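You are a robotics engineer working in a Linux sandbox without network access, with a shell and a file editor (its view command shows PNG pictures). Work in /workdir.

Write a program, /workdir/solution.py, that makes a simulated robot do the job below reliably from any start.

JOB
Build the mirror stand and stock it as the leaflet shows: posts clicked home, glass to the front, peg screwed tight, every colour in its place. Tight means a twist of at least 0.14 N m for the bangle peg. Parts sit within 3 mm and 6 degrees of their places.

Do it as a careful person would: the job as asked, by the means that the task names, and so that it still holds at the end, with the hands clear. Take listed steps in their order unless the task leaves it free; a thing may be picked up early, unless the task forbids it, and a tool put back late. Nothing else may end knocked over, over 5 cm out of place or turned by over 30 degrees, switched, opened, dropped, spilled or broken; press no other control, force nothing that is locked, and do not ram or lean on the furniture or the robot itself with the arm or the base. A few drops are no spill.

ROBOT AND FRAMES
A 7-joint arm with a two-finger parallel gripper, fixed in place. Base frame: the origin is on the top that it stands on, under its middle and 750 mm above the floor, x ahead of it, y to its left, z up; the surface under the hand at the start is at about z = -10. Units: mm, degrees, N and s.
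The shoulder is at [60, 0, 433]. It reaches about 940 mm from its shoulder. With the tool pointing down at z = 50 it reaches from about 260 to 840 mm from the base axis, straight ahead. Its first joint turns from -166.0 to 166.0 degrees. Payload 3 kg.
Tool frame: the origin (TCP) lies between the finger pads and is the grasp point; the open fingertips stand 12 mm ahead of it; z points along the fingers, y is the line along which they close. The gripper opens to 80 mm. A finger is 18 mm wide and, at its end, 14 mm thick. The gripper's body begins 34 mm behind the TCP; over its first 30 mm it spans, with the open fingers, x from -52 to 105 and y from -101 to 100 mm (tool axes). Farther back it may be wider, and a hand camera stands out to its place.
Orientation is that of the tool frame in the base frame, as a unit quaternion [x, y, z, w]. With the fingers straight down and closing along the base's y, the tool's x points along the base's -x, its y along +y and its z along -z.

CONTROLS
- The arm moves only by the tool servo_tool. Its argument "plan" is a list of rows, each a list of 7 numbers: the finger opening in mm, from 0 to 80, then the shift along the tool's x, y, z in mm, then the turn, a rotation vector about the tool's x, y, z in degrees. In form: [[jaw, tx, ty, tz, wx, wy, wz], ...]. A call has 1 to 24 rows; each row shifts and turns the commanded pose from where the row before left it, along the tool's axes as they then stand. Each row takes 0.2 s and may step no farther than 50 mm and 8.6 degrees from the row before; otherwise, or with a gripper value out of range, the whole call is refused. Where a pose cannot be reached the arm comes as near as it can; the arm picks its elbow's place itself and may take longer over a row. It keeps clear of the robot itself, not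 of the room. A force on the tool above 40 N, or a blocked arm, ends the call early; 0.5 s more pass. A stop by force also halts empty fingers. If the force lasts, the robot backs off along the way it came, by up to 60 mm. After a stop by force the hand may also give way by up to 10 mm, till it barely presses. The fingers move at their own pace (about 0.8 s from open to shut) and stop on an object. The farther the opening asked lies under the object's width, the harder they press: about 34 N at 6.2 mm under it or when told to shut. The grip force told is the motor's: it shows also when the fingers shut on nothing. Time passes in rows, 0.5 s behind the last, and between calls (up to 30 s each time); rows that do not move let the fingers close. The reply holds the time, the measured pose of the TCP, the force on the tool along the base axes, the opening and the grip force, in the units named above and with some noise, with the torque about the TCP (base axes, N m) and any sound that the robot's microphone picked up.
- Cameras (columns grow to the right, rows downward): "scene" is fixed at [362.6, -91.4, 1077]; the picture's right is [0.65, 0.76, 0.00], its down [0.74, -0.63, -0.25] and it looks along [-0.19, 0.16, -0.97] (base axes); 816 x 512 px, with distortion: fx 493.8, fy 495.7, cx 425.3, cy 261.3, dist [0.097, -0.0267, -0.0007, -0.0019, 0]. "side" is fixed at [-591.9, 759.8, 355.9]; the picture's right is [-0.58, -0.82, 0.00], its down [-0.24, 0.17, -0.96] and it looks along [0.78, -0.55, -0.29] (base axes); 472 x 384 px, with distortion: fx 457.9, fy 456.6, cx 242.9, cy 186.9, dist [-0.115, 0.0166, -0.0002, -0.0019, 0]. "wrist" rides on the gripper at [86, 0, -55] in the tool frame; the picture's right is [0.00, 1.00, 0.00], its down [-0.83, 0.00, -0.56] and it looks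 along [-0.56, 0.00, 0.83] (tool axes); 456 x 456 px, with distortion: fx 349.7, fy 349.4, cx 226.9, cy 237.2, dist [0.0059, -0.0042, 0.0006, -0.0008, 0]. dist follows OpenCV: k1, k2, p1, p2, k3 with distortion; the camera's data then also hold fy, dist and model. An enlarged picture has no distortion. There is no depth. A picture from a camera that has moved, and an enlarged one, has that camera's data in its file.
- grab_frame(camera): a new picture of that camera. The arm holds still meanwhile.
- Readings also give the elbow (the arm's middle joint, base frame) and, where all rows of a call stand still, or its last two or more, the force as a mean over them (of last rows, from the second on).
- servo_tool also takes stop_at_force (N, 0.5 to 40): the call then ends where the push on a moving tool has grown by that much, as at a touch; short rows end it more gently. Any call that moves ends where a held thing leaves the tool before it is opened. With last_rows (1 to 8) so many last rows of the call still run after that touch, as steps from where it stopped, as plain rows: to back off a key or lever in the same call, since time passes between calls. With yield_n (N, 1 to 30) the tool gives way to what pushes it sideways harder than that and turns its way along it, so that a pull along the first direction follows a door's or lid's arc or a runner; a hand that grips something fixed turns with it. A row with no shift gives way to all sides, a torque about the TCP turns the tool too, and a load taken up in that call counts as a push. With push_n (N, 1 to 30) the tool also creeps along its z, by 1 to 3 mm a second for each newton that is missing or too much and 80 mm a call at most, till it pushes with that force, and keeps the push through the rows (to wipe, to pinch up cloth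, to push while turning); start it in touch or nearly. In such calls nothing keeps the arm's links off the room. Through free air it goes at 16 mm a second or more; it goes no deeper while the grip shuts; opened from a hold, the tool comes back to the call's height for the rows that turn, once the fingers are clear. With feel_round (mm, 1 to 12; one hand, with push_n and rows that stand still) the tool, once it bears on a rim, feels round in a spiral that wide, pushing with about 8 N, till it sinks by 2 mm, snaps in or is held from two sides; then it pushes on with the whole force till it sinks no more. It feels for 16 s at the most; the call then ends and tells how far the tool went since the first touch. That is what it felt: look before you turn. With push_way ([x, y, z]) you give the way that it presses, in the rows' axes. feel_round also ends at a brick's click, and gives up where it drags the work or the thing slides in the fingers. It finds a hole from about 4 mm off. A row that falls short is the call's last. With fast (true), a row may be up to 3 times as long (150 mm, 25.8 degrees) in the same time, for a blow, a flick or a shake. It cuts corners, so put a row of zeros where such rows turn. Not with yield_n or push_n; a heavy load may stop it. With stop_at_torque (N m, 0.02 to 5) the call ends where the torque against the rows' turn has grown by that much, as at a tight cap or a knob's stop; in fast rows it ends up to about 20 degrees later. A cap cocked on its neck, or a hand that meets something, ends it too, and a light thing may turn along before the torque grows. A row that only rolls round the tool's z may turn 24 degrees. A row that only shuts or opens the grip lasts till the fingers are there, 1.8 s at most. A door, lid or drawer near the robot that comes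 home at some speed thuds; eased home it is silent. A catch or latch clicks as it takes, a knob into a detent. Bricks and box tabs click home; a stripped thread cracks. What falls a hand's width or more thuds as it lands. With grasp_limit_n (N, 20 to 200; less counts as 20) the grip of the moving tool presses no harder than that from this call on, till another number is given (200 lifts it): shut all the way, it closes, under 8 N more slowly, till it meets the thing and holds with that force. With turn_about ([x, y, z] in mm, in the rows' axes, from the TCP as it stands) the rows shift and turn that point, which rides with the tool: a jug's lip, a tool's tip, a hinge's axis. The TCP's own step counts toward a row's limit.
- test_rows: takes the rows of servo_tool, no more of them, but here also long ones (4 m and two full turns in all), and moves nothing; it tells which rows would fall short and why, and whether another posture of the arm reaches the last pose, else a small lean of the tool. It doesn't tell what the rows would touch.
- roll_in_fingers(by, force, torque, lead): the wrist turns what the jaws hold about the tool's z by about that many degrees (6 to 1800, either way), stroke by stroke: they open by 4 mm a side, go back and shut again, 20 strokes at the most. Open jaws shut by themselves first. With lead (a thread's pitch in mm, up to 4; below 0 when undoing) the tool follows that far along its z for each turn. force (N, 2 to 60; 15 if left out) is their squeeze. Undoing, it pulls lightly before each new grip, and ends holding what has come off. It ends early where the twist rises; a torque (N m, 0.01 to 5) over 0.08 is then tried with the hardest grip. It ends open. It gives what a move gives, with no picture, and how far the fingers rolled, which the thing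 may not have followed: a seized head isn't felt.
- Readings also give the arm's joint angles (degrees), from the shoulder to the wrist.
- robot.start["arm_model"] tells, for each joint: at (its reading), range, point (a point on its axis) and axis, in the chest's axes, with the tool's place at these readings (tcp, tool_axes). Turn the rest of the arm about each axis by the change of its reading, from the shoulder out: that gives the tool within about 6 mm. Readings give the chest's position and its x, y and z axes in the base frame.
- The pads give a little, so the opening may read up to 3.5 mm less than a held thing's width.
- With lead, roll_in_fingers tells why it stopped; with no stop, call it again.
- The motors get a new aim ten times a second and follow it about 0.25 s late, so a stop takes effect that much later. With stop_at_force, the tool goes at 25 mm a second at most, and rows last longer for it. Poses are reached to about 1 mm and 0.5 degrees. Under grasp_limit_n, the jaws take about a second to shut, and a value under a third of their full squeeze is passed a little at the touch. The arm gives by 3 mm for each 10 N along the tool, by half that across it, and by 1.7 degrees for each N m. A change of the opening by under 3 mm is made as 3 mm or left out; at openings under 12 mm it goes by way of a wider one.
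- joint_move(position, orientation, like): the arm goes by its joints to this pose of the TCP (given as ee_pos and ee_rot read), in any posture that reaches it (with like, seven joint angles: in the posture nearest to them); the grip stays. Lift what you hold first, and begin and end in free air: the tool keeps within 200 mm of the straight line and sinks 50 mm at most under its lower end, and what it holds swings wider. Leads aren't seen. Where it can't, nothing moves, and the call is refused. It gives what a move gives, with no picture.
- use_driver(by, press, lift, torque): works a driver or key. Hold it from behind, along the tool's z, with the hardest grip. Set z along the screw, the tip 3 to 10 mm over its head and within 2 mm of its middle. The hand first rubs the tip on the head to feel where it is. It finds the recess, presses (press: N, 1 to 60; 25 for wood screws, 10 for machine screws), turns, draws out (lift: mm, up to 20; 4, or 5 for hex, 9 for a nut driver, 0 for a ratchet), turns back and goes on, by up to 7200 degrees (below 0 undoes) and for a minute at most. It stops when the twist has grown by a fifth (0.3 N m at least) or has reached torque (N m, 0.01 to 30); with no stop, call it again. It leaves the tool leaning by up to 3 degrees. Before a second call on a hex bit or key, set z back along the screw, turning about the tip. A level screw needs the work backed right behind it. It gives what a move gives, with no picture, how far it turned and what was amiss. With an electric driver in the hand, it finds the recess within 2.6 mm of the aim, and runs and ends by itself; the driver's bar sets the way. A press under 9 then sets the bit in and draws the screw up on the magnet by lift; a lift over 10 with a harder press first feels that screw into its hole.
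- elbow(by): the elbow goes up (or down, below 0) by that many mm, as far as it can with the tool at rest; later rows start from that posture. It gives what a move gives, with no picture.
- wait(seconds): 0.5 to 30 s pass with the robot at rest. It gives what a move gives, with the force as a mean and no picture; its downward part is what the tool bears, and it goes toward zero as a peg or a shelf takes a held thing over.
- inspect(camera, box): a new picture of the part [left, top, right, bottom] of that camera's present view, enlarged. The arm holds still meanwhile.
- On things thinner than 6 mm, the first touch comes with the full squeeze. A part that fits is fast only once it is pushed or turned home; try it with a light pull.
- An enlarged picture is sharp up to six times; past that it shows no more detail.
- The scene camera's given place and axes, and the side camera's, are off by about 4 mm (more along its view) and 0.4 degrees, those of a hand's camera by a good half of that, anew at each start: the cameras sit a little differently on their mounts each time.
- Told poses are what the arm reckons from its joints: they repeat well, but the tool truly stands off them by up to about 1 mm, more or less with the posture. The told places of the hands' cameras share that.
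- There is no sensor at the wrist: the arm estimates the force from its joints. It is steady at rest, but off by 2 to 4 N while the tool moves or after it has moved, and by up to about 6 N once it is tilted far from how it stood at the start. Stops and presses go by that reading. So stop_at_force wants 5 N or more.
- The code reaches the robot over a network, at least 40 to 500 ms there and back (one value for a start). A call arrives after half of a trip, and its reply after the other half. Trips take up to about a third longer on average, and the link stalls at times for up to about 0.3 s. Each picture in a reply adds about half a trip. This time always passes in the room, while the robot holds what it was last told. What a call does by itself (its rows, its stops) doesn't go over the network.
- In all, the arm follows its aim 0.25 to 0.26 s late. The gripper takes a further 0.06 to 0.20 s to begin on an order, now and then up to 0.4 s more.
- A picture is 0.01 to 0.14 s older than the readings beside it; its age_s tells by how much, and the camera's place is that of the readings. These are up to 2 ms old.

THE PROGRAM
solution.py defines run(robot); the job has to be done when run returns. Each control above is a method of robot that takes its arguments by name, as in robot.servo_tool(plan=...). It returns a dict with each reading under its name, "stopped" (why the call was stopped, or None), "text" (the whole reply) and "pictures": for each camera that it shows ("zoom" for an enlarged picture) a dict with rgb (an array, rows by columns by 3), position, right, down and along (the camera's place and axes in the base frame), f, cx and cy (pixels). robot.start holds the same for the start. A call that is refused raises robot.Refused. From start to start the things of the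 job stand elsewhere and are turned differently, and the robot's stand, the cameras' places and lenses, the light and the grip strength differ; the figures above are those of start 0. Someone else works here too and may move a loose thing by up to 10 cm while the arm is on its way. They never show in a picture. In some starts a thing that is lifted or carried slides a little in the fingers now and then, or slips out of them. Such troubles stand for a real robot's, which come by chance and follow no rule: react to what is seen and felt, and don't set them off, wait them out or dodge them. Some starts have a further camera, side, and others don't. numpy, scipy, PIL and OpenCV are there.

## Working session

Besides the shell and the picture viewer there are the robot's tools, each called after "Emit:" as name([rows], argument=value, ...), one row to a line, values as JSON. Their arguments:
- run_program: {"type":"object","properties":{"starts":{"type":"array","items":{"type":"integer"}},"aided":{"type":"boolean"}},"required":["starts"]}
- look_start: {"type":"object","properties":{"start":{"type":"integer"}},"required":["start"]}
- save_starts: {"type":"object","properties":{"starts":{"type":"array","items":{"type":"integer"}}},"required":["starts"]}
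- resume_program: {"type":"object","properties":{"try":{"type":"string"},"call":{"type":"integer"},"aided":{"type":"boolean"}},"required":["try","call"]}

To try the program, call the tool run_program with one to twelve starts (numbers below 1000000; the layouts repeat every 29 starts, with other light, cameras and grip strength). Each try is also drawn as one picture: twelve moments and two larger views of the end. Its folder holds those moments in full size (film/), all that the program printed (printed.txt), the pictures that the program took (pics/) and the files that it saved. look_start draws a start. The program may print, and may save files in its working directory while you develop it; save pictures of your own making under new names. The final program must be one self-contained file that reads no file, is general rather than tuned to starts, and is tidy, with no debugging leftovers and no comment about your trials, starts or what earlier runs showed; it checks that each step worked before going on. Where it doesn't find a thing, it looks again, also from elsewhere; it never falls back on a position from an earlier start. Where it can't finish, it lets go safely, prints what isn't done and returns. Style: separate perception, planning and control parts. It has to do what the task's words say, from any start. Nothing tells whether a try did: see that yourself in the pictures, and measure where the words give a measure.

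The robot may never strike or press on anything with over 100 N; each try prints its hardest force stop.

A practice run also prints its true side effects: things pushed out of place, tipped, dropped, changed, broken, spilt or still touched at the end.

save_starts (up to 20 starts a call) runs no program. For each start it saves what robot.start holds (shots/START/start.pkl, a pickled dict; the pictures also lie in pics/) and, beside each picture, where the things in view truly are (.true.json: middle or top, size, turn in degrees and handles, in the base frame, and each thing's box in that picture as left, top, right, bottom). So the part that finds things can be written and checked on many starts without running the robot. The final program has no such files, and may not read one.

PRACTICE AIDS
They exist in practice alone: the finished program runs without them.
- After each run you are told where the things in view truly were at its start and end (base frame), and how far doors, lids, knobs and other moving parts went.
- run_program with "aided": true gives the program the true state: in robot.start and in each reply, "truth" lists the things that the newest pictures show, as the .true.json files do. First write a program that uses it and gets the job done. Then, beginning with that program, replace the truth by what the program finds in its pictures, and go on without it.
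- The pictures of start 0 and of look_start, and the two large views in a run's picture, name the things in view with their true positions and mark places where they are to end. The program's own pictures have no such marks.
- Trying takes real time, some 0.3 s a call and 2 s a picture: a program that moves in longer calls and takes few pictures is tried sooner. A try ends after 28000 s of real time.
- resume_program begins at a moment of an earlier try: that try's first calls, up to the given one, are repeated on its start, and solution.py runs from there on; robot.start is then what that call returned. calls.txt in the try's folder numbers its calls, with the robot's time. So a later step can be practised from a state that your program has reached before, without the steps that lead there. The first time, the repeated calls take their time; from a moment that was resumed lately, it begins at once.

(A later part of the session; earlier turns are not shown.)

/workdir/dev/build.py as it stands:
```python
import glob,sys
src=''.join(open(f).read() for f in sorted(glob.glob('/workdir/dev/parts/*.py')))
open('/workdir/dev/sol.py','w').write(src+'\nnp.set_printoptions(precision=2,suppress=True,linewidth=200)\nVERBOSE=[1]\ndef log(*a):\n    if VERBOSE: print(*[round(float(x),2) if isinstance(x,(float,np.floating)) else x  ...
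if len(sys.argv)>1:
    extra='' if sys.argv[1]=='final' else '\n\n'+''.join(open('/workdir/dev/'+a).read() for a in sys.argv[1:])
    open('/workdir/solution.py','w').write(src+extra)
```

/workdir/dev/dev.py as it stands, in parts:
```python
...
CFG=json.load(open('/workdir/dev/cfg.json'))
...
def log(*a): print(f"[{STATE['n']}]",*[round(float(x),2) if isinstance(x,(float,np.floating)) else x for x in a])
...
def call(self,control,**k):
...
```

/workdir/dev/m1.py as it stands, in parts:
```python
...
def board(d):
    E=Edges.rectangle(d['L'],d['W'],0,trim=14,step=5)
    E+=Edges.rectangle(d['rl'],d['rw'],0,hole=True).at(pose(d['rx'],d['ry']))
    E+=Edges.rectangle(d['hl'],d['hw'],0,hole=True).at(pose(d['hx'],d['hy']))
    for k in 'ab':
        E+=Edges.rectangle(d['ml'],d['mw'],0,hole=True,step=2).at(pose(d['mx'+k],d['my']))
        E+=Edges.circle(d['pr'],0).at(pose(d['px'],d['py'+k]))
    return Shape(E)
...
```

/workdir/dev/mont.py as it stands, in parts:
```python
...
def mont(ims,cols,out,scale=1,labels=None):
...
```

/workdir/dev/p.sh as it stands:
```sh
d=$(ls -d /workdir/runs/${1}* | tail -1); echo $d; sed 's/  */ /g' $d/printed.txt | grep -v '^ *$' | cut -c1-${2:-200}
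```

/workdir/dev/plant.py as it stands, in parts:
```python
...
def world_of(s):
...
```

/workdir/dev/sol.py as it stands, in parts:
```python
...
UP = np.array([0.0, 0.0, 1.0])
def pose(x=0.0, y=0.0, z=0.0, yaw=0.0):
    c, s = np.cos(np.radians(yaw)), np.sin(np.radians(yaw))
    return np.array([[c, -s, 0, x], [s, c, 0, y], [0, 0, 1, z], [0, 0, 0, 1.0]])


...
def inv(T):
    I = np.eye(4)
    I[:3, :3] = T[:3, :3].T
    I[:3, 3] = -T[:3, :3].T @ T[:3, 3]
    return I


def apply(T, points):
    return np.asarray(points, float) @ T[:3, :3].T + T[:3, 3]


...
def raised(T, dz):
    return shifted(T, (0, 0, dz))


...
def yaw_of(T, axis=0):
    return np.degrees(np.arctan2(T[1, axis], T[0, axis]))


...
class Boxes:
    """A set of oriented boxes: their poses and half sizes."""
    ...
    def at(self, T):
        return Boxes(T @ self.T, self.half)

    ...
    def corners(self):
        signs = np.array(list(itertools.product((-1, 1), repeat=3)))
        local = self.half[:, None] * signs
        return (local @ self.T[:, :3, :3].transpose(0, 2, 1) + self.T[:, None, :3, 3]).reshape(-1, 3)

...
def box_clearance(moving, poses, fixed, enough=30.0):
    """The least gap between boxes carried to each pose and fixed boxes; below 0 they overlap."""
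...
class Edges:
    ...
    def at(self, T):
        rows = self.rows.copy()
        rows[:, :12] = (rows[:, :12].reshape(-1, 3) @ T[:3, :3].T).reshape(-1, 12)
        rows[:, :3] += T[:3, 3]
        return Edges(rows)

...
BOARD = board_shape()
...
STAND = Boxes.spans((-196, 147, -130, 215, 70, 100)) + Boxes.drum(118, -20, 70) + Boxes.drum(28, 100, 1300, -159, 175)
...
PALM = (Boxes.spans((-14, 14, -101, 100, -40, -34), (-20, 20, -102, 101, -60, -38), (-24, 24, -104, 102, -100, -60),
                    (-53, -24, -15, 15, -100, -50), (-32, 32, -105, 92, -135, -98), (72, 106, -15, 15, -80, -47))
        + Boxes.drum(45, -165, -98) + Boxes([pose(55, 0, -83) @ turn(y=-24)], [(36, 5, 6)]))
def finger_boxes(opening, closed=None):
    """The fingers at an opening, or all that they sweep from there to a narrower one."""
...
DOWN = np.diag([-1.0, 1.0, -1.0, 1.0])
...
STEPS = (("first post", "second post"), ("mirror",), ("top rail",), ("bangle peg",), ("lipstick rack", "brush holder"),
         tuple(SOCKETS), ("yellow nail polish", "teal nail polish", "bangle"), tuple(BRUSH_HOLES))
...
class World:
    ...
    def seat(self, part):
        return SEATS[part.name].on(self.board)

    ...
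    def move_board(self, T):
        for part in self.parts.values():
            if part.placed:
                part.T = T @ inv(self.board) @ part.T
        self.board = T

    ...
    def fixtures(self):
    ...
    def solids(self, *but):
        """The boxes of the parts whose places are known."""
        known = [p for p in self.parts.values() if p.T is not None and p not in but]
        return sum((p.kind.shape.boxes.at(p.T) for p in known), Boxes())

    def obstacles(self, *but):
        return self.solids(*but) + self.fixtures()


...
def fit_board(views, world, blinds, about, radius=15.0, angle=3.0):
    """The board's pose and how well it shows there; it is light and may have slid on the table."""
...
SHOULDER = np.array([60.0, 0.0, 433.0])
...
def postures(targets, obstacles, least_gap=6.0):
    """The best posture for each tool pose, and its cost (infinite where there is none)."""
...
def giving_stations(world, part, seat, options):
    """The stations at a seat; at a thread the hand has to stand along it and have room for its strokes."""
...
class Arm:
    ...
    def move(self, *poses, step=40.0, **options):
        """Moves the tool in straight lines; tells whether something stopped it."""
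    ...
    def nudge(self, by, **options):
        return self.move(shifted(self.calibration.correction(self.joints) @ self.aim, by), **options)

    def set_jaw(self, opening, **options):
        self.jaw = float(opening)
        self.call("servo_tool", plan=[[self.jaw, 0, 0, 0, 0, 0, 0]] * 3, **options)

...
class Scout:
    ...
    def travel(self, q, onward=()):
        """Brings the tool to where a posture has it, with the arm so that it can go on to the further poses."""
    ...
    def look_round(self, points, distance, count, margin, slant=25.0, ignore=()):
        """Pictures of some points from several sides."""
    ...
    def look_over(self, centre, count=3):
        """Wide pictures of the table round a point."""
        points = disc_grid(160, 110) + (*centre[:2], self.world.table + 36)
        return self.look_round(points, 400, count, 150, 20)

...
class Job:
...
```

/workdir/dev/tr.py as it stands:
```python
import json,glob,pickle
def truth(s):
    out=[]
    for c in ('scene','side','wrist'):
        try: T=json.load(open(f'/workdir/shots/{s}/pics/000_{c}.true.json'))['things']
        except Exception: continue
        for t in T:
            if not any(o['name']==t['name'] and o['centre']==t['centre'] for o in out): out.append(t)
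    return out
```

```bash
cd /workdir; bash dev/p.sh 027_start3 200 | awk -F'[][]' '$2>=478 && $2<=580' | head -70; bash dev/p.sh 027_start7 200 | awk -F'[][]' '$2>=150 || /Setback/' | head -40
```

```text
[478] sink False [ 0.27 -0.4 33.93] [-0.1 -1. 0.3]
[479] sink False [ 0.06 -1.12 2.39] [2.2 0.3 2.7]
[480] pressed [ 0.05 -0.82 -1.91] [1.1 0. 0.1] 
[483] board 0.83 [ 0.14 -0.32 0. ] 0.21
[484] check black powder brush 0.87 0.86 0.75 [ 0.03 -0.02 -1.49] [ 0.07 0.18 -0.07]
[484] placed black powder brush True 1.51 0.19
[484] MARK 1075 s
[484] == white blusher brush 0.08 2.67 lean 0.0 [ 0. 0. 114.] h 0.0 [ 4.3 25.81 1.62 143.76 0. 10.59 -98.06] [ 102.48 27.01 -39.54 153.08 -107.48 -17.64 -79.47]
[488] check white blusher brush 0.81 0.86 0.78 [-0.28 -0.41 -0.08] [ 0.01 -0.07 2.45]
[491] at grasp False [-0.95 -0.41 0.62] [-0.07 -0.36 -0.21]
[492] grip 20.1 20 35.0 [-0.91 0.5 1.08]
[500] refused [ 139.1 10.31 -57.52 142.1 -125.96 -15.47 -16.41] [119. 2.9 -35.3 137.4 -84.1 10.7 -16.5]
[501] refused [ 149.99 15.09 -69.85 145.12 -152.95 -32.5 -16.41] [116.1 -1.1 -33.6 160.9 -52.7 -4.3 -93.7]
[502] refused [ 132.08 24.39 -65.6 150.11 -129.14 -29. -52.42] [ 126. -26.9 -49.7 172.6 -41.1 32.4 -138. ]
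[504] by joints [ 126.62 24.84 -62.22 150.47 -126.7 -27.61 -57.08] [ 131.9 -6.5 -66.2 173.5 -35.4 11. -153.1]
[505] < test_rows {'would fall short': "row 1, 2, 3 (row 1: the arm would meet the robot's body; short by 11.0 mm and 0.0 degrees; another posture of the arm reaches the last pose)"} 
[511] held 0.71 [-0.01 0.12 0.19] [0.25 0.1 0.02]
[514] above [-0.24 -0.58 34.96] [-0.13 -0.14 -0.1 ] [ 0.4 -0.1 -0.4]
[515] sink False [-0.68 0.3 26.14] [ 1.7 -1.1 0.6]
[516] sink False [-0.68 0.3 25.04] [1.1 0.5 0.6]
[517] sink False [-0.61 0.51 2.72] [ 0.9 -0.2 2. ]
[518] pressed [ 0.09 0.21 -0.19] [ 0.9 -0.6 2. ] 
[521] check white blusher brush 0.71 0.86 0.77 [ 0.69 1.58 -0.2 ] [-0.18 0.03 -0.09]
[521] MARK 1160 s
[521] == white blusher brush 0.95 2.28 lean 45.0 [-2.05 -0.55 82.12] h 8.0 [ -10.32 45.05 9.33 111.05 14.17 66.24 -163.24] [ 108.62 23.68 -13.24 159.23 -101. 40.17 -175.33]
[526] check white blusher brush 0.7 0.83 0.75 [ 1.62 -1.77 -0.01] [-0.08 0.05 12.4 ]
[529] at grasp False [-0.07 0.13 -0.13] [ 0.27 0.24 -0.09]
[530] grip 14.1 13 34.6 [-0.46 -2.26 -2.78]
[540] by joints [ 109.11 9.95 -15.24 165.41 -94.83 41.78 -186.72] [ 102.1 9.7 -8.3 165.4 -94.6 43. -186.9]
[542] board 0.82 [0.5 0.08 0. ] 0.04
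[543] held 0.73 [-0.9 -0.07 1.43] [-0.17 -0.73 0.18]
[546] above [ 0.3 0.04 44.19] [-0.28 -0.18 -0.31] [0.8 1.8 3.6]
[547] sink True [-0.82 0.73 39.28] [ 0.9 -0.3 4.7]
[548] sink True [-0.72 0.94 39.28] [1.5 0.1 4.1]
[551] above [ 1.32 -0.05 44.19] [ 0.15 -0.23 -0.15] [1.2 0.8 2. ]
[552] sink True [ 0.58 -0.67 39.48] [-0.1 0.6 4.6]
[553] sink True [ 0.28 -0.57 39.48] [0.8 3. 5.1]
[556] above [-1.91 0.59 44.09] [-0.3 -0.07 -0.31] [0.6 1.8 2.9]
[557] sink True [-2.02 0.73 39.38] [0.8 0.2 3.2]
[558] sink True [-1.92 0.83 39.38] [1.4 0.4 3.9]
[559] TRUE SLIDE white blusher brush [ 1.26 -0.8 -2.18]
[561] above [ 0.24 1.41 44.29] [-0.28 -0.18 -0.32] [-0.4 -0.8 2.9]
[562] sink True [ 0.07 2.23 39.18] [2.2 1.6 3.5]
[563] sink True [-0.33 2.03 39.18] [0.5 1.5 4.4]
[566] above [-0.16 -1.04 43.79] [-0.04 -0.04 -0.33] [-0.3 0.7 3. ]
[567] sink True [-0.72 -0.97 39.48] [-0.3 1. 3.3]
[568] sink True [-1.03 -0.77 39.48] [1.5 0.4 3.4]
[571] above [-1.06 1.23 44.19] [-0.06 0.11 -0.34] [0.5 0.7 2.1]
[572] sink True [-0.53 1.23 39.18] [0.2 0.3 2.9]
[573] sink True [-0.73 1.13 39.18] [-0.1 -0.9 3. ]
[576] above [ 0.86 -0.9 44.29] [-0.17 0.1 -0.38] [2.1 2.6 3.2]
[577] sink True [ 0.27 -0.57 39.08] [1.2 0.8 3.6]
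[578] sink True [ 0.27 -0.47 38.98] [0. 2.5 4. ]
[150] board 0.83 [-0.17 0.49 0. ] 0.07
[151] check mirror 0.88 0.81 0.7 [ 0.02 -0.12 5.4 ] [ 0.28 0.14 -0.02]
[151] placed mirror False 5.42 0.32
[156] sink True [0.59 0.91 0.52] [-0.2 -0.6 3.2]
[157] sink True [0.79 0.91 0.42] [ 0.3 -0.9 2.8]
[158] MARK 452 s
[158] == top rail 3.43 5.07 lean 0.0 [93. -0. 13.5] h 0.0 [ 70.68 42.48 -4.71 157.31 0. -22.01 -110.78] [ 32.85 8.46 -28.29 166.84 35.17 6.95 -118.96]
[163] check top rail 0.85 0.86 0.93 [-1.4 0.24 0.25] [-0.01 0.23 -0.07]
[166] at grasp False [-0.35 -0.32 -0.16] [ 0.57 -0.24 0.11]
[167] grip 21.6 22 40.1 [0.12 1.28 1.98]
[171] board 0.77 [ 0.13 -0.24 -0. ] -0.01
[172] held 0.77 [ 2.12 -0.06 -2.25] [-0.04 3.08 -0.14]
Setback: the top rail cannot be put there as it is held
[174] TRUE SLIDE top rail [-1.28 0.5 7.73]
[186] relocate bangle peg 0.88 0.16 1.46
[186] spot top rail 0.57 [249.87 27.05 27.68 -1. -0. -0.03]
[186] MARK 510 s
Setback: there is no way to move the top rail
[186] MARK 511 s
```

```bash
cd /workdir/dev; cat ov.py; python3 ov.py 27.3 526 542 543; bash p.sh 027_start3 200 | awk -F'[][]' '$2>=580 && $2<=660 || /Setback/' | grep -v "sink\|above" | head -40
```

```text
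import sys
from vis import *
S=float(__import__('os').environ.get('S',.9));ns=list(map(int,sys.argv[2:]));ims=[];lab=[]
for d in kept(sys.argv[1],'check','held','seat'):
    if d['n'] in ns:
        sh=d['shape'] if d['tag']=='seat' else KINDS[d['name']].shape
        v=d['view'];F=v.tool if d['tag']=='held' else np.eye(4)
        v.rgb=255*(v.rgb/255)**.8
        im=draw(v,[(sh,F@d['T'])],S);i0=draw(v,[(sh,F@d['T0'])],S)
        m=(i0[...,1].astype(int)-i0[...,0]>120)&(i0[...,2]<90);im[m]=(0,0,255)
        ims.append(im);lab.append(f"{d['tag']} {d['n']}")
mont(ims,min(4,len(ims)),'/tmp/a.png',1,lab)
Setback: the arm does not reach there
Setback: the white blusher brush does not go into its place
[612] held 0.56 [ 0.39 -0.25 -1.91] [ 0.25 8.86 -0.26]
[615] held 0.67 [ 0.08 -0.09 -0.01] [ 0.02 0.29 -0.02]
[621] pressed [ 0.92 -0.07 -1.26] [ 0.7 -0.3 -1.3] 
[624] check white blusher brush 0.74 0.83 0.75 [-2.08 2.39 -0.68] [ -0.03 0. -10.05]
[624] MARK 1400 s
[624] == white blusher brush 1.19 2.58 lean 90.0 [-3. 0. 73.] h 0.0 [-25.67 70.33 12.86 87.29 35.39 102.33 23.03] [111.87 57.03 -9.36 117.75 -26.93 91.39 -9.51]
[629] check white blusher brush 0.74 0.86 0.77 [ 1.15 -1.15 -0.14] [0.06 0.02 2.38]
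[632] at grasp False [0.59 1.14 0.41] [-0.34 -0.15 0.06]
[633] grip 12.5 13 35.0 [-0.5 0.27 -3.2 ]
[638] board 0.86 [-0.18 -0.66 0. ] -0.13
[639] held 0.78 [0.24 0.12 0.1 ] [-0.01 0.27 -0.15]
[645] pressed [-0.05 0.67 -1.59] [2.6 2.9 4.2] 
[648] board 0.71 [-0.87 0.46 0. ] -0.14
[649] check white blusher brush 0.68 0.86 0.73 [ 0.24 0.13 -1.19] [-0.69 -0.12 -0.25]
[649] placed white blusher brush True 1.48 0.7
[660] relocate red lipstick 0.76 0.63 2.6
[660] relocate pink lipstick 0.78 0.74 0.49
[660] relocate orange lipstick 0.66 0.94 0.37
[660] relocate purple lipstick 0.77 0.41 0.39
[660] relocate teal nail polish 0.78 1.11 1.24
[660] relocate yellow nail polish 0.84 0.76 0.52
[660] relocate bangle 0.8 0.61 0.08
[660] relocate black powder brush 0.0 1.37 0.66
[660] relocate white blusher brush 0.0 1.28 2.23
Setback: the black powder brush is not to be found
Setback: the black powder brush is not where it was
Setback: there is no way to move the black powder brush
```

View /tmp/a.png

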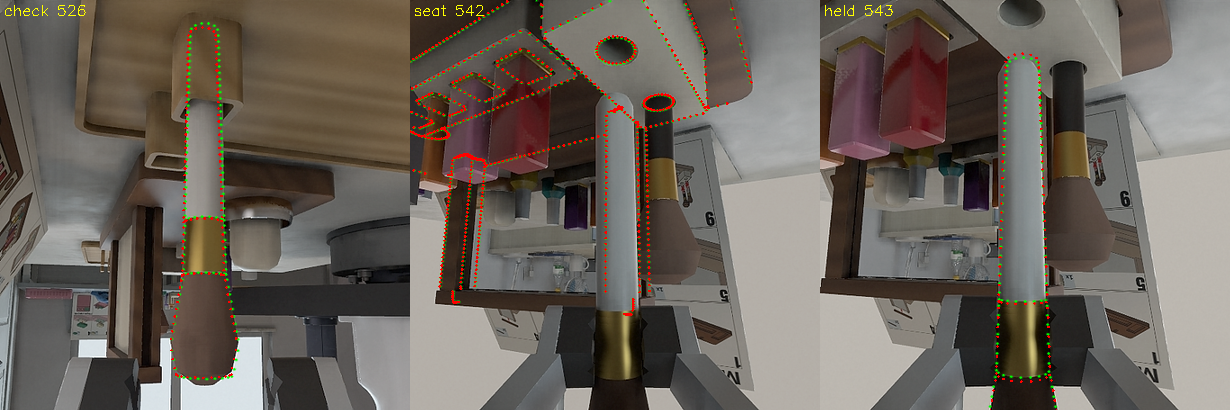

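```bash
cd /workdir/dev; cat mont.py; cat > top.py <<'EOF'
from plant import *
def top(W,extra=(),s=.62,x0=-220,x1=700,y0=-620,y1=620):
    im=np.full((int((x1-x0)*s),int((y1-y0)*s),3),255,np.uint8)
    def dr(B,c):
        for k in range(len(B.T)):
            P=Boxes(B.T[k:k+1],B.half[k:k+1]).corners()
            uv=np.column_stack([(y1-P[:,1])*s,(x1-P[:,0])*s]).astype(np.float32)
            cv2.polylines(im,[cv2.convexHull((uv*16).astype(np.int32))],True,c,1,cv2.LINE_AA,4)
    dr(W.fixtures(),(150,150,150));dr(STAND,(0,0,0));dr(W.solids(),(255,0,0))
    for B in extra: dr(B,(0,0,255))
    return im
if __name__=='__main__':
    ims=[];lab=[]
    for a in sys.argv[1:]:
        s,n=a.split(':');W=world_of(int(s));p=[p for p in W.parts.values() if n in p.name][0];c=p.middle
        ims.append(top(W,[p.kind.shape.boxes.at(p.T)],.62,c[0]-260,c[0]+260,c[1]-260,c[1]+260));lab.append(f'{a} table {W.table:.0f}')
    mont(ims,4,'/tmp/a.png',1,lab)
EOF
python3 top.py 13:rail 14:rail 22:rail 35:rail 36:rail 7:rail 20:peg 4:black 20:black 25:black 28:black 33:black
```

```text
import sys,cv2,numpy as np
def mont(ims,cols,out,scale=1,labels=None):
    ims=[cv2.resize(i,None,fx=scale,fy=scale,interpolation=cv2.INTER_AREA if scale<1 else cv2.INTER_CUBIC) for i in ims]
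    h=max(i.shape[0] for i in ims);w=max(i.shape[1] for i in ims)
    rows=(len(ims)+cols-1)//cols
    M=np.zeros((rows*h,cols*w,3),np.uint8)
    for k,i in enumerate(ims):
        if i.ndim==2: i=np.dstack([i]*3)
        M[k//cols*h:k//cols*h+i.shape[0],k%cols*w:k%cols*w+i.shape[1]]=i
        if labels: cv2.putText(M,str(labels[k]),(k%cols*w+3,k//cols*h+15),0,0.5,(0,255,255),1)
    cv2.imwrite(out,M)
if __name__=='__main__':
    out,cols,scale=sys.argv[1],int(sys.argv[2]),float(sys.argv[3])
    mont([cv2.imread(f) for f in sys.argv[4:]],cols,out,scale,[f[-24:] for f in sys.argv[4:]])
```

View /tmp/a.png

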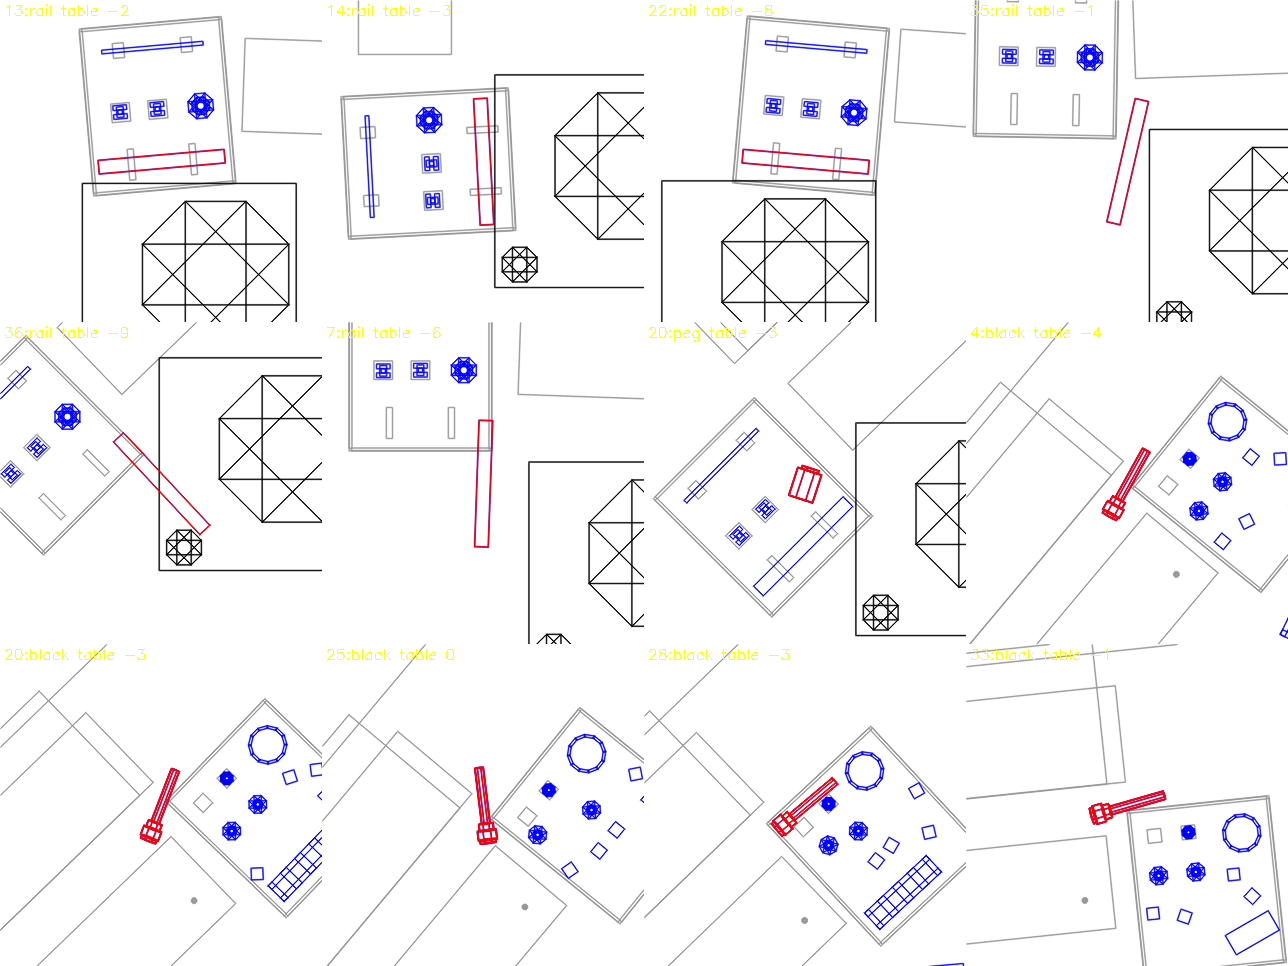

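```bash
cd /workdir/dev; grep MARK ../runs/027_start1/printed.txt | head -8; cat >> dev.py <<'EOF'
if CFG.get('script'): exec(open('/workdir/dev/'+CFG['script']).read())
EOF
cat > s1.py <<'EOF'
def do(job):
    W,arm,sc=job.world,job.arm,job.scout
    def tr(): return {t['name']:(t['centre'],t['yaw']) for t in STATE['truth'] if t['name'] in('mirror','top rail')}
    def press_drag(T,by,jaw,F):
        for yaw in (90,270):
            tool=T@pose(z=12+40,yaw=yaw)@DOWN
            q,c=postures(tool,W.obstacles());cl=box_clearance(PALM+finger_boxes(jaw),[raised(tool,-37)],W.obstacles()+STAND)[0]
            log('opt',c,cl)
            if np.isfinite(c[0]) and cl>1: break
        sc.travel(q[0]);arm.set_jaw(jaw);arm.move(raised(tool,-34))
        f0=arm.force
        arm.nudge(-UP*20,step=1,stop_at_force=F);log('pressed',arm.tool[:3,3]-tool[:3,3],arm.force-f0)
        arm.call('wait',seconds=.5);log(arm.force-f0)
        for k in range(3):
            arm.nudge(by/3,step=3);log('slid',arm.tool[:3,3]-tool[:3,3],arm.force-f0)
        arm.nudge(UP*50,step=10)
    b0=W.board.copy()
    press_drag(W.board@pose(0,20),W.board[:3,1]*30,80,20)
    views=sc.look_round(BOARD.boxes.at(W.board).corners(),380,2,110)
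    b,s=fit_board(views,W,Boxes(),W.board[:3,3],120,36);log('board',s,(inv(b0)@b)[:3,3],yaw_of(inv(b0)@b));W.move_board(b)
    sc.look_over(W.parts_tray[:3,3],1);log(tr())
    press_drag(W.parts['top rail'].T@pose(z=12),W.parts_tray[:3,1]*12,0,12)
    sc.look_over(W.parts_tray[:3,3],1);log(tr())
Job.do=do
EOF
python3 build.py dev.py
```

```text
[54] MARK 261 s
[73] MARK 289 s
[101] MARK 342 s
[125] MARK 388 s
[156] MARK 455 s
[183] MARK 498 s
[257] MARK 684 s
[281] MARK 723 s
```

```bash
cd /workdir/dev; echo '{"aided":1,"resume":["027_start1",54],"script":"s1.py"}' > cfg.json
```

```text
(no output)
```

Emit:
resume_program(try="027_start1", call=54, aided=true)

```text
start 1: the program ran to its end; ended at 149 s after 39 calls; force stops 0; side effects: none; picture: runs/028_start1/film.png
truly, at the start (base frame, mm): mirror middle [41.0, 478.0, 67.0], turned -59.0 degrees; top rail middle [-117.0, 382.0, 19.0], turned -59.0 degrees; bangle middle [573.0, -45.0, 13.0], turned -115.0 degrees; lipstick rack middle [362.0, -98.0, 19.0], turned -48.0 degrees; brush holder middle [347.0, -201.0, 21.0], turned -54.0 degrees; red lipstick middle [446.0, -74.0, 41.0], turned 57.0 degrees; pink lipstick middle [368.0, -12.0, 41.0], turned -48.0 degrees; orange lipstick middle [462.0, -141.0, 41.0], turned 15.0 degrees; purple lipstick middle [435.0, 36.0, 41.0], turned 133.0 degrees; teal nail polish middle [419.0, -9.0, 38.0], turned -51.0 degrees; yellow nail polish middle [462.0, -27.0, 38.0], turned -48.0 degrees; black powder brush middle [515.0, -122.0, 17.0], turned -120.0 degrees; white blusher brush middle [507.0, 20.0, 66.0], turned -48.0 degrees; grooved post middle [-76.0, 478.0, 79.0], turned -59.0 degrees; grooved post middle [-45.0, 426.0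, 79.0], turned -59.0 degrees; bangle peg middle [-8.0, 367.0, 31.0], turned 121.0 degrees
truly, at the end (base frame, mm): mirror middle [41.0, 478.0, 67.0], turned -59.0 degrees; top rail middle [-117.0, 382.0, 19.0], turned -59.0 degrees; bangle middle [573.0, -45.0, 13.0], turned -115.0 degrees; lipstick rack middle [362.0, -98.0, 19.0], turned -48.0 degrees; brush holder middle [347.0, -201.0, 21.0], turned -54.0 degrees; red lipstick middle [446.0, -74.0, 41.0], turned 57.0 degrees; pink lipstick middle [368.0, -12.0, 41.0], turned -48.0 degrees; orange lipstick middle [462.0, -141.0, 41.0], turned 15.0 degrees; purple lipstick middle [435.0, 36.0, 41.0], turned 133.0 degrees; teal nail polish middle [419.0, -9.0, 38.0], turned -51.0 degrees; yellow nail polish middle [462.0, -27.0, 38.0], turned -48.0 degrees; black powder brush middle [515.0, -122.0, 17.0], turned -120.0 degrees; white blusher brush middle [507.0, 20.0, 66.0], turned -48.0 degrees; grooved post middle [-76.0, 478.0, 79.0], turned -59.0 degrees; grooved post middle [-45.0, 426.0, 79.0], turned -59.0 degrees; bangle peg middle [-8.0, 367.0, 31.0], turned 121.0 degrees
                                                                                                                                                                                                                                                                                                                                                                                                                                                                                                                                                                                                                                                                                                                                                                                                                                                                                                                                                                                                                                                                                                                                                                                                                                                                                      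                                                                                                                                                                                                                                                                                                                                                                                                                                                                                                                                                                                                                                                                                                                                                                                                                                                                                                                                                                                                                                                                                                                                                                                                                                                          
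open: ['first post', 'second post', 'mirror'] 84 s
```

```bash
cd /workdir/dev; bash p.sh 028 200
```

```text
/workdir/runs/028_start1
[54] opt [0.11] 3.0
[60] pressed [ -0.44 0.36 -38.85] [-0.6 -0.8 1.8]
[61] [-0.31 -1.32 0.13]
[62] slid [ 6.55 6.75 -38.66] [ 0.1 -1.5 0.1]
[63] slid [ 13.74 13.83 -38.77] [ 1.4 -0.8 -0.6]
[64] slid [ 21.34 20.32 -38.58] [ 1.9 -0.3 -0.6]
[71] board 0.84 [-0.73 0.02 -0. ] 0.07
[74] {'mirror': ([41.0, 478.0, 67.0], -59.0), 'top rail': ([-117.0, 382.0, 19.0], -59.0)}
[74] opt [1.38] 3.01
[81] by joints [109.55 30.72 3.08 146.45 -6.47 2.89 87.29] [108.9 30.7 3.4 146.4 -7.5 3. 88.2]
[84] pressed [ -0.36 -0.25 -39.29] [ 1.6 0.4 -1.5]
[85] [ 1.65 0.3 -0.51]
[86] slid [ 3.25 1.94 -39.19] [ 1. -1.6 -1.9]
[87] slid [ 6.45 3.34 -39.39] [ 1.2 -2.7 -0.6]
[88] slid [ 9.25 6.34 -39.39] [ 3. -3.5 -0.8]
[93] {'mirror': ([41.0, 478.0, 67.0], -59.0), 'top rail': ([-117.0, 382.0, 19.0], -59.0)}
Not done: first post, second post, mirror, top rail, bangle peg, brush holder, lipstick rack, red lipstick, pink lipstick, orange lipstick, purple lipstick, teal nail polish, yellow nail polish, bangl
[93] MARK 84 s
open: ['first post', 'second post', 'mirror'] 84 s
```

```bash
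cd /workdir/dev; sed -i "s/        arm.call('wait',seconds=.5);log(arm.force-f0)/        arm.nudge(-UP*.3*F,step=1);log(arm.force-f0,arm.aim[2,3]-arm.told[2,3]);arm.sink=arm.aim.copy()/; s/arm.nudge(by\/3,step=3);log/arm.call('servo_tool',plan=[[jaw,*map(float,arm.told[:3,:3].T@by\/9),0,0,0]]*3);arm.aim=arm.told;log/" s1.py; cat s1.py | sed -n 10,17p
```

```text
        sc.travel(q[0]);arm.set_jaw(jaw);arm.move(raised(tool,-34))
        f0=arm.force
        arm.nudge(-UP*20,step=1,stop_at_force=F);log('pressed',arm.tool[:3,3]-tool[:3,3],arm.force-f0)
        arm.nudge(-UP*.3*F,step=1);log(arm.force-f0,arm.aim[2,3]-arm.told[2,3]);arm.sink=arm.aim.copy()
        for k in range(3):
            arm.call('servo_tool',plan=[[jaw,*map(float,arm.told[:3,:3].T@by/9),0,0,0]]*3);arm.aim=arm.told;log('slid',arm.tool[:3,3]-tool[:3,3],arm.force-f0)
        arm.nudge(UP*50,step=10)
    b0=W.board.copy()
```

Emit:
resume_program(try="027_start1", call=54, aided=true)

```text
start 1: the program ran to its end; ended at 150 s after 39 calls; force stops 1, the hardest at 40 N; side effects: none; picture: runs/029_start1/film.png
truly, at the start (base frame, mm): mirror middle [41.0, 478.0, 67.0], turned -59.0 degrees; top rail middle [-117.0, 382.0, 19.0], turned -59.0 degrees; bangle middle [573.0, -45.0, 13.0], turned -115.0 degrees; lipstick rack middle [362.0, -98.0, 19.0], turned -48.0 degrees; brush holder middle [347.0, -201.0, 21.0], turned -54.0 degrees; red lipstick middle [446.0, -74.0, 41.0], turned 57.0 degrees; pink lipstick middle [368.0, -12.0, 41.0], turned -48.0 degrees; orange lipstick middle [462.0, -141.0, 41.0], turned 15.0 degrees; purple lipstick middle [435.0, 36.0, 41.0], turned 133.0 degrees; teal nail polish middle [419.0, -9.0, 38.0], turned -51.0 degrees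; yellow nail polish middle [462.0, -27.0, 38.0], turned -48.0 degrees; black powder brush middle [515.0, -122.0, 17.0], turned -120.0 degrees; white blusher brush middle [507.0, 20.0, 66.0], turned -48.0 degrees; grooved post middle [-76.0, 478.0, 79.0], turned -59.0 degrees; grooved post middle [-45.0, 426.0, 79.0], turned -59.0 degrees; bangle peg middle [-8.0, 367.0, 31.0], turned 121.0 degrees
truly, at the end (base frame, mm): mirror middle [41.0, 479.0, 67.0], turned -59.0 degrees; top rail middle [-109.0, 388.0, 19.0], turned -59.0 degrees; bangle middle [573.0, -45.0, 13.0], turned -115.0 degrees; lipstick rack middle [362.0, -98.0, 19.0], turned -48.0 degrees; brush holder middle [347.0, -201.0, 21.0], turned -54.0 degrees; red lipstick middle [446.0, -74.0, 41.0], turned 57.0 degrees; pink lipstick middle [368.0, -12.0, 41.0], turned -48.0 degrees; orange lipstick middle [462.0, -141.0, 41.0], turned 15.0 degrees; purple lipstick middle [435.0, 36.0, 41.0], turned 133.0 degrees; teal nail polish middle [419.0, -9.0, 38.0], turned -51.0 degrees; yellow nail polish middle [462.0, -27.0, 38.0], turned -48.0 degrees; black powder brush middle [515.0, -122.0, 17.0], turned -120.0 degrees; white blusher brush middle [507.0, 20.0, 66.0], turned -48.0 degrees; grooved post middle [-76.0, 478.0, 79.0], turned -59.0 degrees; grooved post middle [-45.0, 426.0, 79.0], turned -59.0 degrees; bangle peg middle [-8.0, 367.0, 31.0], turned 121.0 degrees
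                                                                                                                                                                                                                                                                                                                                                                                                                                                                                                                                                                                                                                                                                                                                                                                                                                                                                                                                                                                                                                                                                                                                                                                                                                                                                                                                                                                                                                                                                                                                                                                                                                                                                                                                                                                                                                                                                                                                                                                                                                                                                                                                                                                                                                                                                                                                                                                                                                                                                                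                                                
open: ['first post', 'second post', 'mirror'] 42 s
```

```bash
cd /workdir/dev; bash p.sh 029 200
```

```text
/workdir/runs/029_start1
[54] opt [0.11] 3.0
[60] pressed [ -0.14 0.36 -38.85] [ 0.7 -1.3 1.6]
[61] < servo_tool {} stopped in row 5: the force on the tool passed its limit at 40 N (the readings are from after the stop); the commanded pose is now the measured one
[61] offset [-0.32 -0.15 0.01] [-0.02 0.22 0.06]
[61] [1.7 0.2 2.4] 0.0
[62] slid [ 6.85 6.75 -38.86] [ 1.6 -0.8 -0.1]
[63] slid [ 13.65 13.53 -38.87] [ 1.4 -0.3 -0.5]
[64] slid [ 21.04 19.52 -38.67] [ 1. -0.5 -1.5]
[71] board 0.87 [-0.62 0.09 -0. ] 0.08
[74] {'mirror': ([41.0, 478.0, 67.0], -59.0), 'top rail': ([-117.0, 382.0, 19.0], -59.0)}
[74] opt [1.38] 3.01
[81] by joints [109.55 30.72 3.08 146.45 -6.47 2.89 87.29] [108.7 30.7 3.6 146.4 -7.7 3. 88. ]
[84] pressed [ -0.16 -0.15 -39.19] [ 2.1 0.3 -1.8]
[85] [ 3.3 -2.9 9.8] -1.69
[86] slid [ 1.74 2.45 -39.49] [ 0.2 -3. 8.6]
[87] slid [ 4.35 4.04 -39.49] [-1.9 -3.3 8. ]
[88] slid [ 7.65 6.44 -39.29] [-2.3 -4.3 8.1]
[89] offset [ 2.39 -1.02 -4.4 ] [0.11 0.03 0. ]
[93] {'mirror': ([41.0, 479.0, 67.0], -59.0), 'top rail': ([-109.0, 388.0, 19.0], -59.0)}
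Not done: first post, second post, mirror, top rail, bangle peg, brush holder, lipstick rack, red lipstick, pink lipstick, orange lipstick, purple lipstick, teal nail polish, yellow nail polish, bangl
[93] MARK 42 s
open: ['first post', 'second post', 'mirror'] 42 s
```

```bash
cd /workdir/dev; cat > g1.py <<'EOF'
from plant import *
np.set_printoptions(precision=1,suppress=True,linewidth=200)
def gives(s,by):
    W=world_of(s);W.board=W.board@pose(*by);out=[]
    for step in STEPS:
        for n in step:
            p=W.parts[n];seat=W.seat(p)
            out.append(min([g.cost for g in giving_stations(W,p,seat,p.kind.grasps)],default=99));p.T=seat.T
    return np.array(out)
for s in map(int,sys.argv[1:]):
    W=world_of(s);r=apply(inv(W.board),[SHOULDER,(147,215,0),(147,-130,0)])[:,:2]
    a=gives(s,(0,0));b=gives(s,(0,38))
    f=lambda a:' '.join(f'{k}:{x:.0f}' for k,x in enumerate(a) if x>2.5)
    print(s,np.rint(r).astype(int).tolist(),'|',f(a),'|',f(b),flush=True)
EOF
(python3 g1.py $(seq 0 2 39) > /tmp/g0.txt & python3 g1.py $(seq 1 2 39) > /tmp/g1.txt; wait); sort -n /tmp/g0.txt /tmp/g1.txt
```

```text
0 [[56, -253], [-60, -52], [212, -265]] | 5:99 8:3 9:3 10:3 11:3 | 5:3 8:3 9:3 10:3
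1 [[28, -261], [-74, -52], [183, -283]] | 5:6 8:3 9:3 10:3 | 5:4 8:3 9:3 10:3
2 [[-20, -250], [-235, -163], [110, -163]] | 8:3 9:3 10:3 | 8:3 9:3 10:3
3 [[19, -290], [-75, -78], [173, -317]] | 5:4 8:3 9:3 10:3 | 4:3 10:3
4 [[-26, -257], [-98, -36], [124, -300]] | 5:4 7:99 8:3 9:3 10:3 | 5:3 8:3 9:3 10:3
5 [[442, -275], [224, -354], [481, -123]] |  | 
6 [[418, -270], [200, -349], [456, -118]] |  | 
7 [[69, -263], [-149, -183], [196, -171]] | 8:3 9:3 10:3 11:3 | 8:3 9:3 10:3
8 [[-19, -259], [-231, -165], [114, -177]] | 8:3 9:3 10:3 | 8:3 9:3 10:3
9 [[441, -264], [218, -328], [490, -116]] |  | 
10 [[-159, -250], [-371, -155], [-26, -167]] | 8:3 9:3 10:3 | 8:3 9:3
11 [[118, -288], [16, -79], [273, -310]] | 9:3 10:3 11:3 | 
12 [[23, -268], [-198, -340], [66, -118]] | 8:3 9:3 10:3 | 8:3 9:3 10:3
13 [[-206, -247], [-424, -168], [-80, -156]] | 8:3 9:3 | 8:3
14 [[-290, -360], [-203, -145], [-203, -490]] |  | 
15 [[-111, -264], [-329, -185], [16, -173]] | 8:3 9:3 10:3 | 8:3 9:3 10:3
16 [[-28, -254], [-236, -152], [108, -176]] | 8:3 9:3 10:3 | 4:4 8:3 9:3 10:3
17 [[21, -244], [-202, -180], [141, -144]] | 8:3 9:3 10:3 11:3 | 8:3 9:3 10:3
18 [[440, -286], [346, -497], [358, -153]] |  | 
19 [[33, -261], [-61, -49], [187, -289]] | 5:99 8:3 9:3 10:3 | 5:4 8:3 9:3 10:3
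20 [[-41, -259], [-136, -47], [112, -287]] | 5:3 8:3 9:3 10:3 | 8:3 9:3 10:3
21 [[-119, -266], [-331, -172], [14, -184]] | 8:3 9:3 10:3 | 8:3 9:3
22 [[-317, -268], [-538, -196], [-193, -172]] |  | 
23 [[-110, -278], [-318, -176], [26, -200]] | 8:3 9:3 10:3 | 8:3
24 [[18, -289], [-91, -85], [174, -306]] | 5:3 8:3 9:3 10:3 | 10:3
25 [[32, -287], [-40, -66], [182, -330]] | 5:5 8:3 9:3 10:3 | 5:3 9:3 10:3
26 [[-44, -277], [-249, -168], [94, -204]] | 8:3 9:3 10:3 | 8:3 9:3 10:3
27 [[-14, -279], [-85, -59], [136, -323]] | 5:4 8:3 9:3 10:3 | 5:3 8:3 9:3 10:3
28 [[27, -304], [-68, -92], [180, -331]] | 5:4 8:3 9:3 10:3 | 
29 [[-100, -247], [-323, -183], [20, -147]] | 8:3 9:3 10:3 | 4:3 8:3 9:3 10:3
30 [[32, -271], [-70, -62], [187, -293]] | 5:7 8:3 9:3 10:3 | 5:3 8:3 9:3 10:3
31 [[-16, -251], [-234, -171], [111, -159]] | 8:3 9:3 10:3 | 8:3 9:3 10:3
32 [[23, -286], [-72, -74], [177, -314]] | 5:4 8:3 9:3 10:3 | 9:3 10:3
33 [[-50, -241], [-255, -132], [88, -168]] | 8:3 9:3 10:3 | 8:3 9:3 10:3
34 [[41, -208], [-168, -107], [176, -131]] | 2:3 4:8 5:99 8:3 9:3 10:4 11:5 | 8:3 9:3 10:3 11:3
35 [[61, -252], [-151, -158], [194, -170]] | 8:3 9:3 10:3 11:3 | 8:3 9:3 10:3
36 [[9, -286], [-86, -74], [162, -314]] | 5:4 8:3 9:3 10:3 | 9:3 10:3
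37 [[-14, -260], [-226, -165], [119, -177]] | 8:3 9:3 10:3 | 8:3 9:3 10:3
38 [[-73, -272], [-136, -50], [76, -321]] | 5:3 8:3 9:3 10:3 | 8:3 9:3 10:3
39 [[-5, -276], [-92, -61], [148, -309]] | 5:4 8:3 9:3 10:3 | 8:3 9:3 10:3
```

```bash
cd /workdir; bash dev/p.sh 027_start8 200 | awk -F'[][]' '$2>=612 || /Setback/' | grep -v "sink\|above\|MARK\|at grasp\|pressed\|] board" | head -70; bash dev/p.sh 027_start12 | tail -5; ls -la runs/027_start12 | head; tail -3 runs/027_start12/calls.txt
```

```text
Setback: the bangle peg has shifted
Setback: there is no free way for the arm
Setback: there is no free way for the arm
[615] check yellow nail polish 0.88 0.71 1.0 [ 0.12 0.16 -0.02] [-0.08 -0.05 0.03]
[619] grip 14.0 14 30.9 [ 1.93 -2.99 -0.51]
[620] < servo_tool {} stopped in row 2: the held thing left the tool; the commanded pose is now the measured one
[620] offset [ 0.03 -0.09 0.8 ] [-0.07 -0.01 0.2 ]
Setback: the hand is empty
[630] relocate black powder brush 0.66 0.45 1.45
[630] relocate white blusher brush 0.65 0.68 0.82
[630] spot yellow nail polish 0.75 [ 349.99 -304.2 38.51 -0. 0. 1. ]
[630] == yellow nail polish 2.88 4.11 lean 45.0 [-0.55 -2.05 59.12] h 4.0 [-69.54 41.81 11.51 123.37 28.73 53.09 20.1 ] [-36.94 28.25 2.24 161.83 121.61 48.67 -12.95]
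[635] check yellow nail polish 0.89 0.79 1.0 [ 0.04 -0.37 0.02] [-0.04 -0.06 -2.42]
[639] grip 14.0 14 30.5 [ 2.66 -4.74 -1.02]
Setback: there is no free way for the arm
[643] held 0.86 [ 0.35 -0.03 0.2 ] [-0.02 -0.11 -0.02]
[651] check yellow nail polish 0.88 0.76 1.0 [ 0.62 -0.61 0.04] [-0.02 -0.04 -0.05]
[651] == yellow nail polish 1.67 6.2 lean 32.0 [-0.41 -1.54 59.54] h 6.0 [ -67.43 36.8 13.05 131.75 28.62 36.57 -155.84] [ 8.08 27.44 -26.59 160.89 115.98 45.22 -179.83]
[656] check yellow nail polish 0.7 0.56 1.0 [-0.39 -1.41 0.17] [-0.06 0.03 -4.91]
[660] grip 13.7 14 30.9 [ 1.73 -2.01 -0.42]
[665] held 0.73 [ 0.38 -0.02 0.42] [-0.12 -0.16 0.08]
[670] TRUE SLIDE yellow nail polish [5.36 0.21 4.08]
[673] check yellow nail polish 0.76 0.63 0.77 [-0.47 -0.07 -0.91] [ 0.67 -0.76 0.07]
[673] placed yellow nail polish True 1.37 1.01
[673] == black powder brush 0.08 2.01 lean 0.0 [ 0. 0. 114.] h 0.0 [-37.32 22.99 1.52 147.6 0. 10.14 36.48] [ 114.01 34.58 -61.02 163.62 93.64 29.83 -173.51]
[677] check black powder brush 0.71 0.82 0.8 [ 0.04 -1.02 0. ] [-0.21 -0.14 9.82]
[681] grip 29.9 30 30.6 [ 2.39 -0.56 1.16]
[693] by joints [ 142.88 21.94 -95.84 171.4 64.64 24.3 -153.2 ] [ 143.5 21.9 -96.5 171.5 64.4 24.4 -153.1]
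[696] held 0.87 [-0.25 -0.06 0.17] [ 0.16 -0.71 0. ]
[706] check black powder brush 0.85 0.79 0.75 [-0.13 -0.11 -1.51] [ 0.07 -0. 0.05]
[706] placed black powder brush True 1.53 0.07
[706] == white blusher brush 0.97 1.3 lean 45.0 [ 1.5 1.5 82.12] h 0.0 [ -42.75 47.26 1.68 102.7 0. 74.96 -179.88] [ 46.76 23.02 3.17 159.64 -75.31 45.46 -175.96]
[713] by joints [ -42.75 47.54 1.68 93.59 -0. 83.78 -179.88] [ -42.4 47.6 1.3 93.6 0.2 83.9 -179.9]
[716] check white blusher brush 0.68 0.83 0.75 [-0.46 0.22 -0.34] [-0.21 0.2 -0.09]
[720] grip 14.4 13 31.3 [ 2.47 -2.55 0.64]
[726] held 0.72 [-0. 0.16 -0.09] [-0.51 0.2 0.5 ]
[736] check white blusher brush 0.73 0.76 0.7 [ 0.37 0.1 -1.33] [ 0.66 -0.35 -0.16]
[736] placed white blusher brush True 1.46 0.75
[747] relocate red lipstick 0.73 1.68 1.95
[747] relocate pink lipstick 0.64 0.7 2.4
[747] relocate orange lipstick 0.4 0.68 2.71
[747] relocate purple lipstick 0.64 0.85 2.7
[747] relocate teal nail polish 0.65 0.96 0.97
[747] relocate black powder brush 0.0 0.59 0.88
[747] relocate white blusher brush 0.0 0.93 1.5
[752] by joints [ 71.91 -62.57 -60.35 167.64 -55.67 65.15 -179.56] [ 70.7 -60.8 -59.2 167.7 -54.1 63.6 -180.6]
[757] spot orange lipstick 0.55 [281.07 6.14 56.68 -0. -0. 1. ]
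[757] spot black powder brush 0.0 None
[757] spot white blusher brush 0.37 [385.42 -41.07 24.24 -0.07 1. 0.05]
[766] relocate orange lipstick 0.56 2.31 6.37
[766] spot black powder brush 0.32 [391.37 69.58 30.66 -0.2 0.97 0.12]
[772] spot black powder brush 0.46 [382.52 65.39 27.06 -0.05 1. 0.07]
[772] spot white blusher brush 0.4 [258.25 152.56 22.43 1. 0.08 -0.03]
[782] relocate orange lipstick 0.58 0.82 5.32
[782] relocate black powder brush 0.0 1.55 0.82
[782] spot white blusher brush 0.29 [240.13 108.95 11.41 0.02 -1. 0. ]
[789] by joints [ 68.87 8.29 -52.05 164.19 -133.68 -14.59 -128.2 ] [ 65.1 8. -47.4 163.3 -137.1 -14.6 -124.2]
[790] spot white blusher brush 0.15 [327.02 156. 21.78 -1. -0.05 -0.01]
[799] relocate orange lipstick 0.63 1.39 2.24
[799] spot white blusher brush 0.0 None
[808] spot white blusher brush 0.28 [310.25 163.01 4.91 -0.99 -0.14 0.02]
[818] by joints [129.74 14.31 -70.98 166.11 70.98 15.78 89.98] [127.3 12.6 -69.1 166.4 68.7 14.1 91.4]
[819] spot white blusher brush 0.25 [385.66 82.92 8.44 -0.07 1. 0.02]
[827] by joints [ 3.56 -83.4 -31.92 169.15 -34.17 89.47 -142.21] [ 3.4 -83.3 -31.9 169.1 -34. 89.4 -142.5]
[831] relocate orange lipstick 0.52 1.57 1.11
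[831] spot white blusher brush 0.0 None
[840] spot white blusher brush 0.0 None
[850] spot white blusher brush 0.34 [ 254.97 -163. 5.35 -0.2 0.98 0.04]
[858] by joints [ -29.53 3.77 -14.09 168.54 21.87 15.32 -165.13] [ -28.8 3.7 -14.7 168.7 22.5 15.2 -165.9]
[859] spot white blusher brush 0.32 [ 253.45 -118.27 28.73 0.08 -1. 0. ]
[52] spot orange lipstick 0.4 [ 114.57 -544.35 34.34 -0. 0. 1. ]
[52] spot purple lipstick 0.77 [ 56.74 -325.36 40.42 -0. 0. 1. ]
[52] spot teal nail polish 0.76 [ -2.85 -456.06 37.24 0. 0. 1. ]
[52] spot yellow nail polish 0.68 [ 58.22 -390.77 37.19 -0. -0. 1. ]
[52] spot bangle 0.78 [ 89.45 -471.89 12.24 0. -0. 1. ]
total 6936
drwxr-xr-x  4 agent agent    4096 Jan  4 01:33 .
drwxr-xr-x 47 agent agent    4096 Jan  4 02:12 ..
-rw-r--r--  1 agent agent  152700 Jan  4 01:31 calls.pkl
-rw-r--r--  1 agent agent    1008 Jan  1  1970 calls.txt
drwxr-xr-x  2 agent agent    4096 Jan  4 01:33 film
-rw-r--r--  1 agent agent 1312686 Jan  1  1970 film.png
-rw-r--r--  1 agent agent 5484090 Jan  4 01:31 kept.pkl
drwxr-xr-x  2 agent agent    4096 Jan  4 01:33 pics
-rw-r--r--  1 agent agent    1602 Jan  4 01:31 printed.txt
50 72.7 s test_rows
51 76.0 s servo_tool
52 76.1 s inspect
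```

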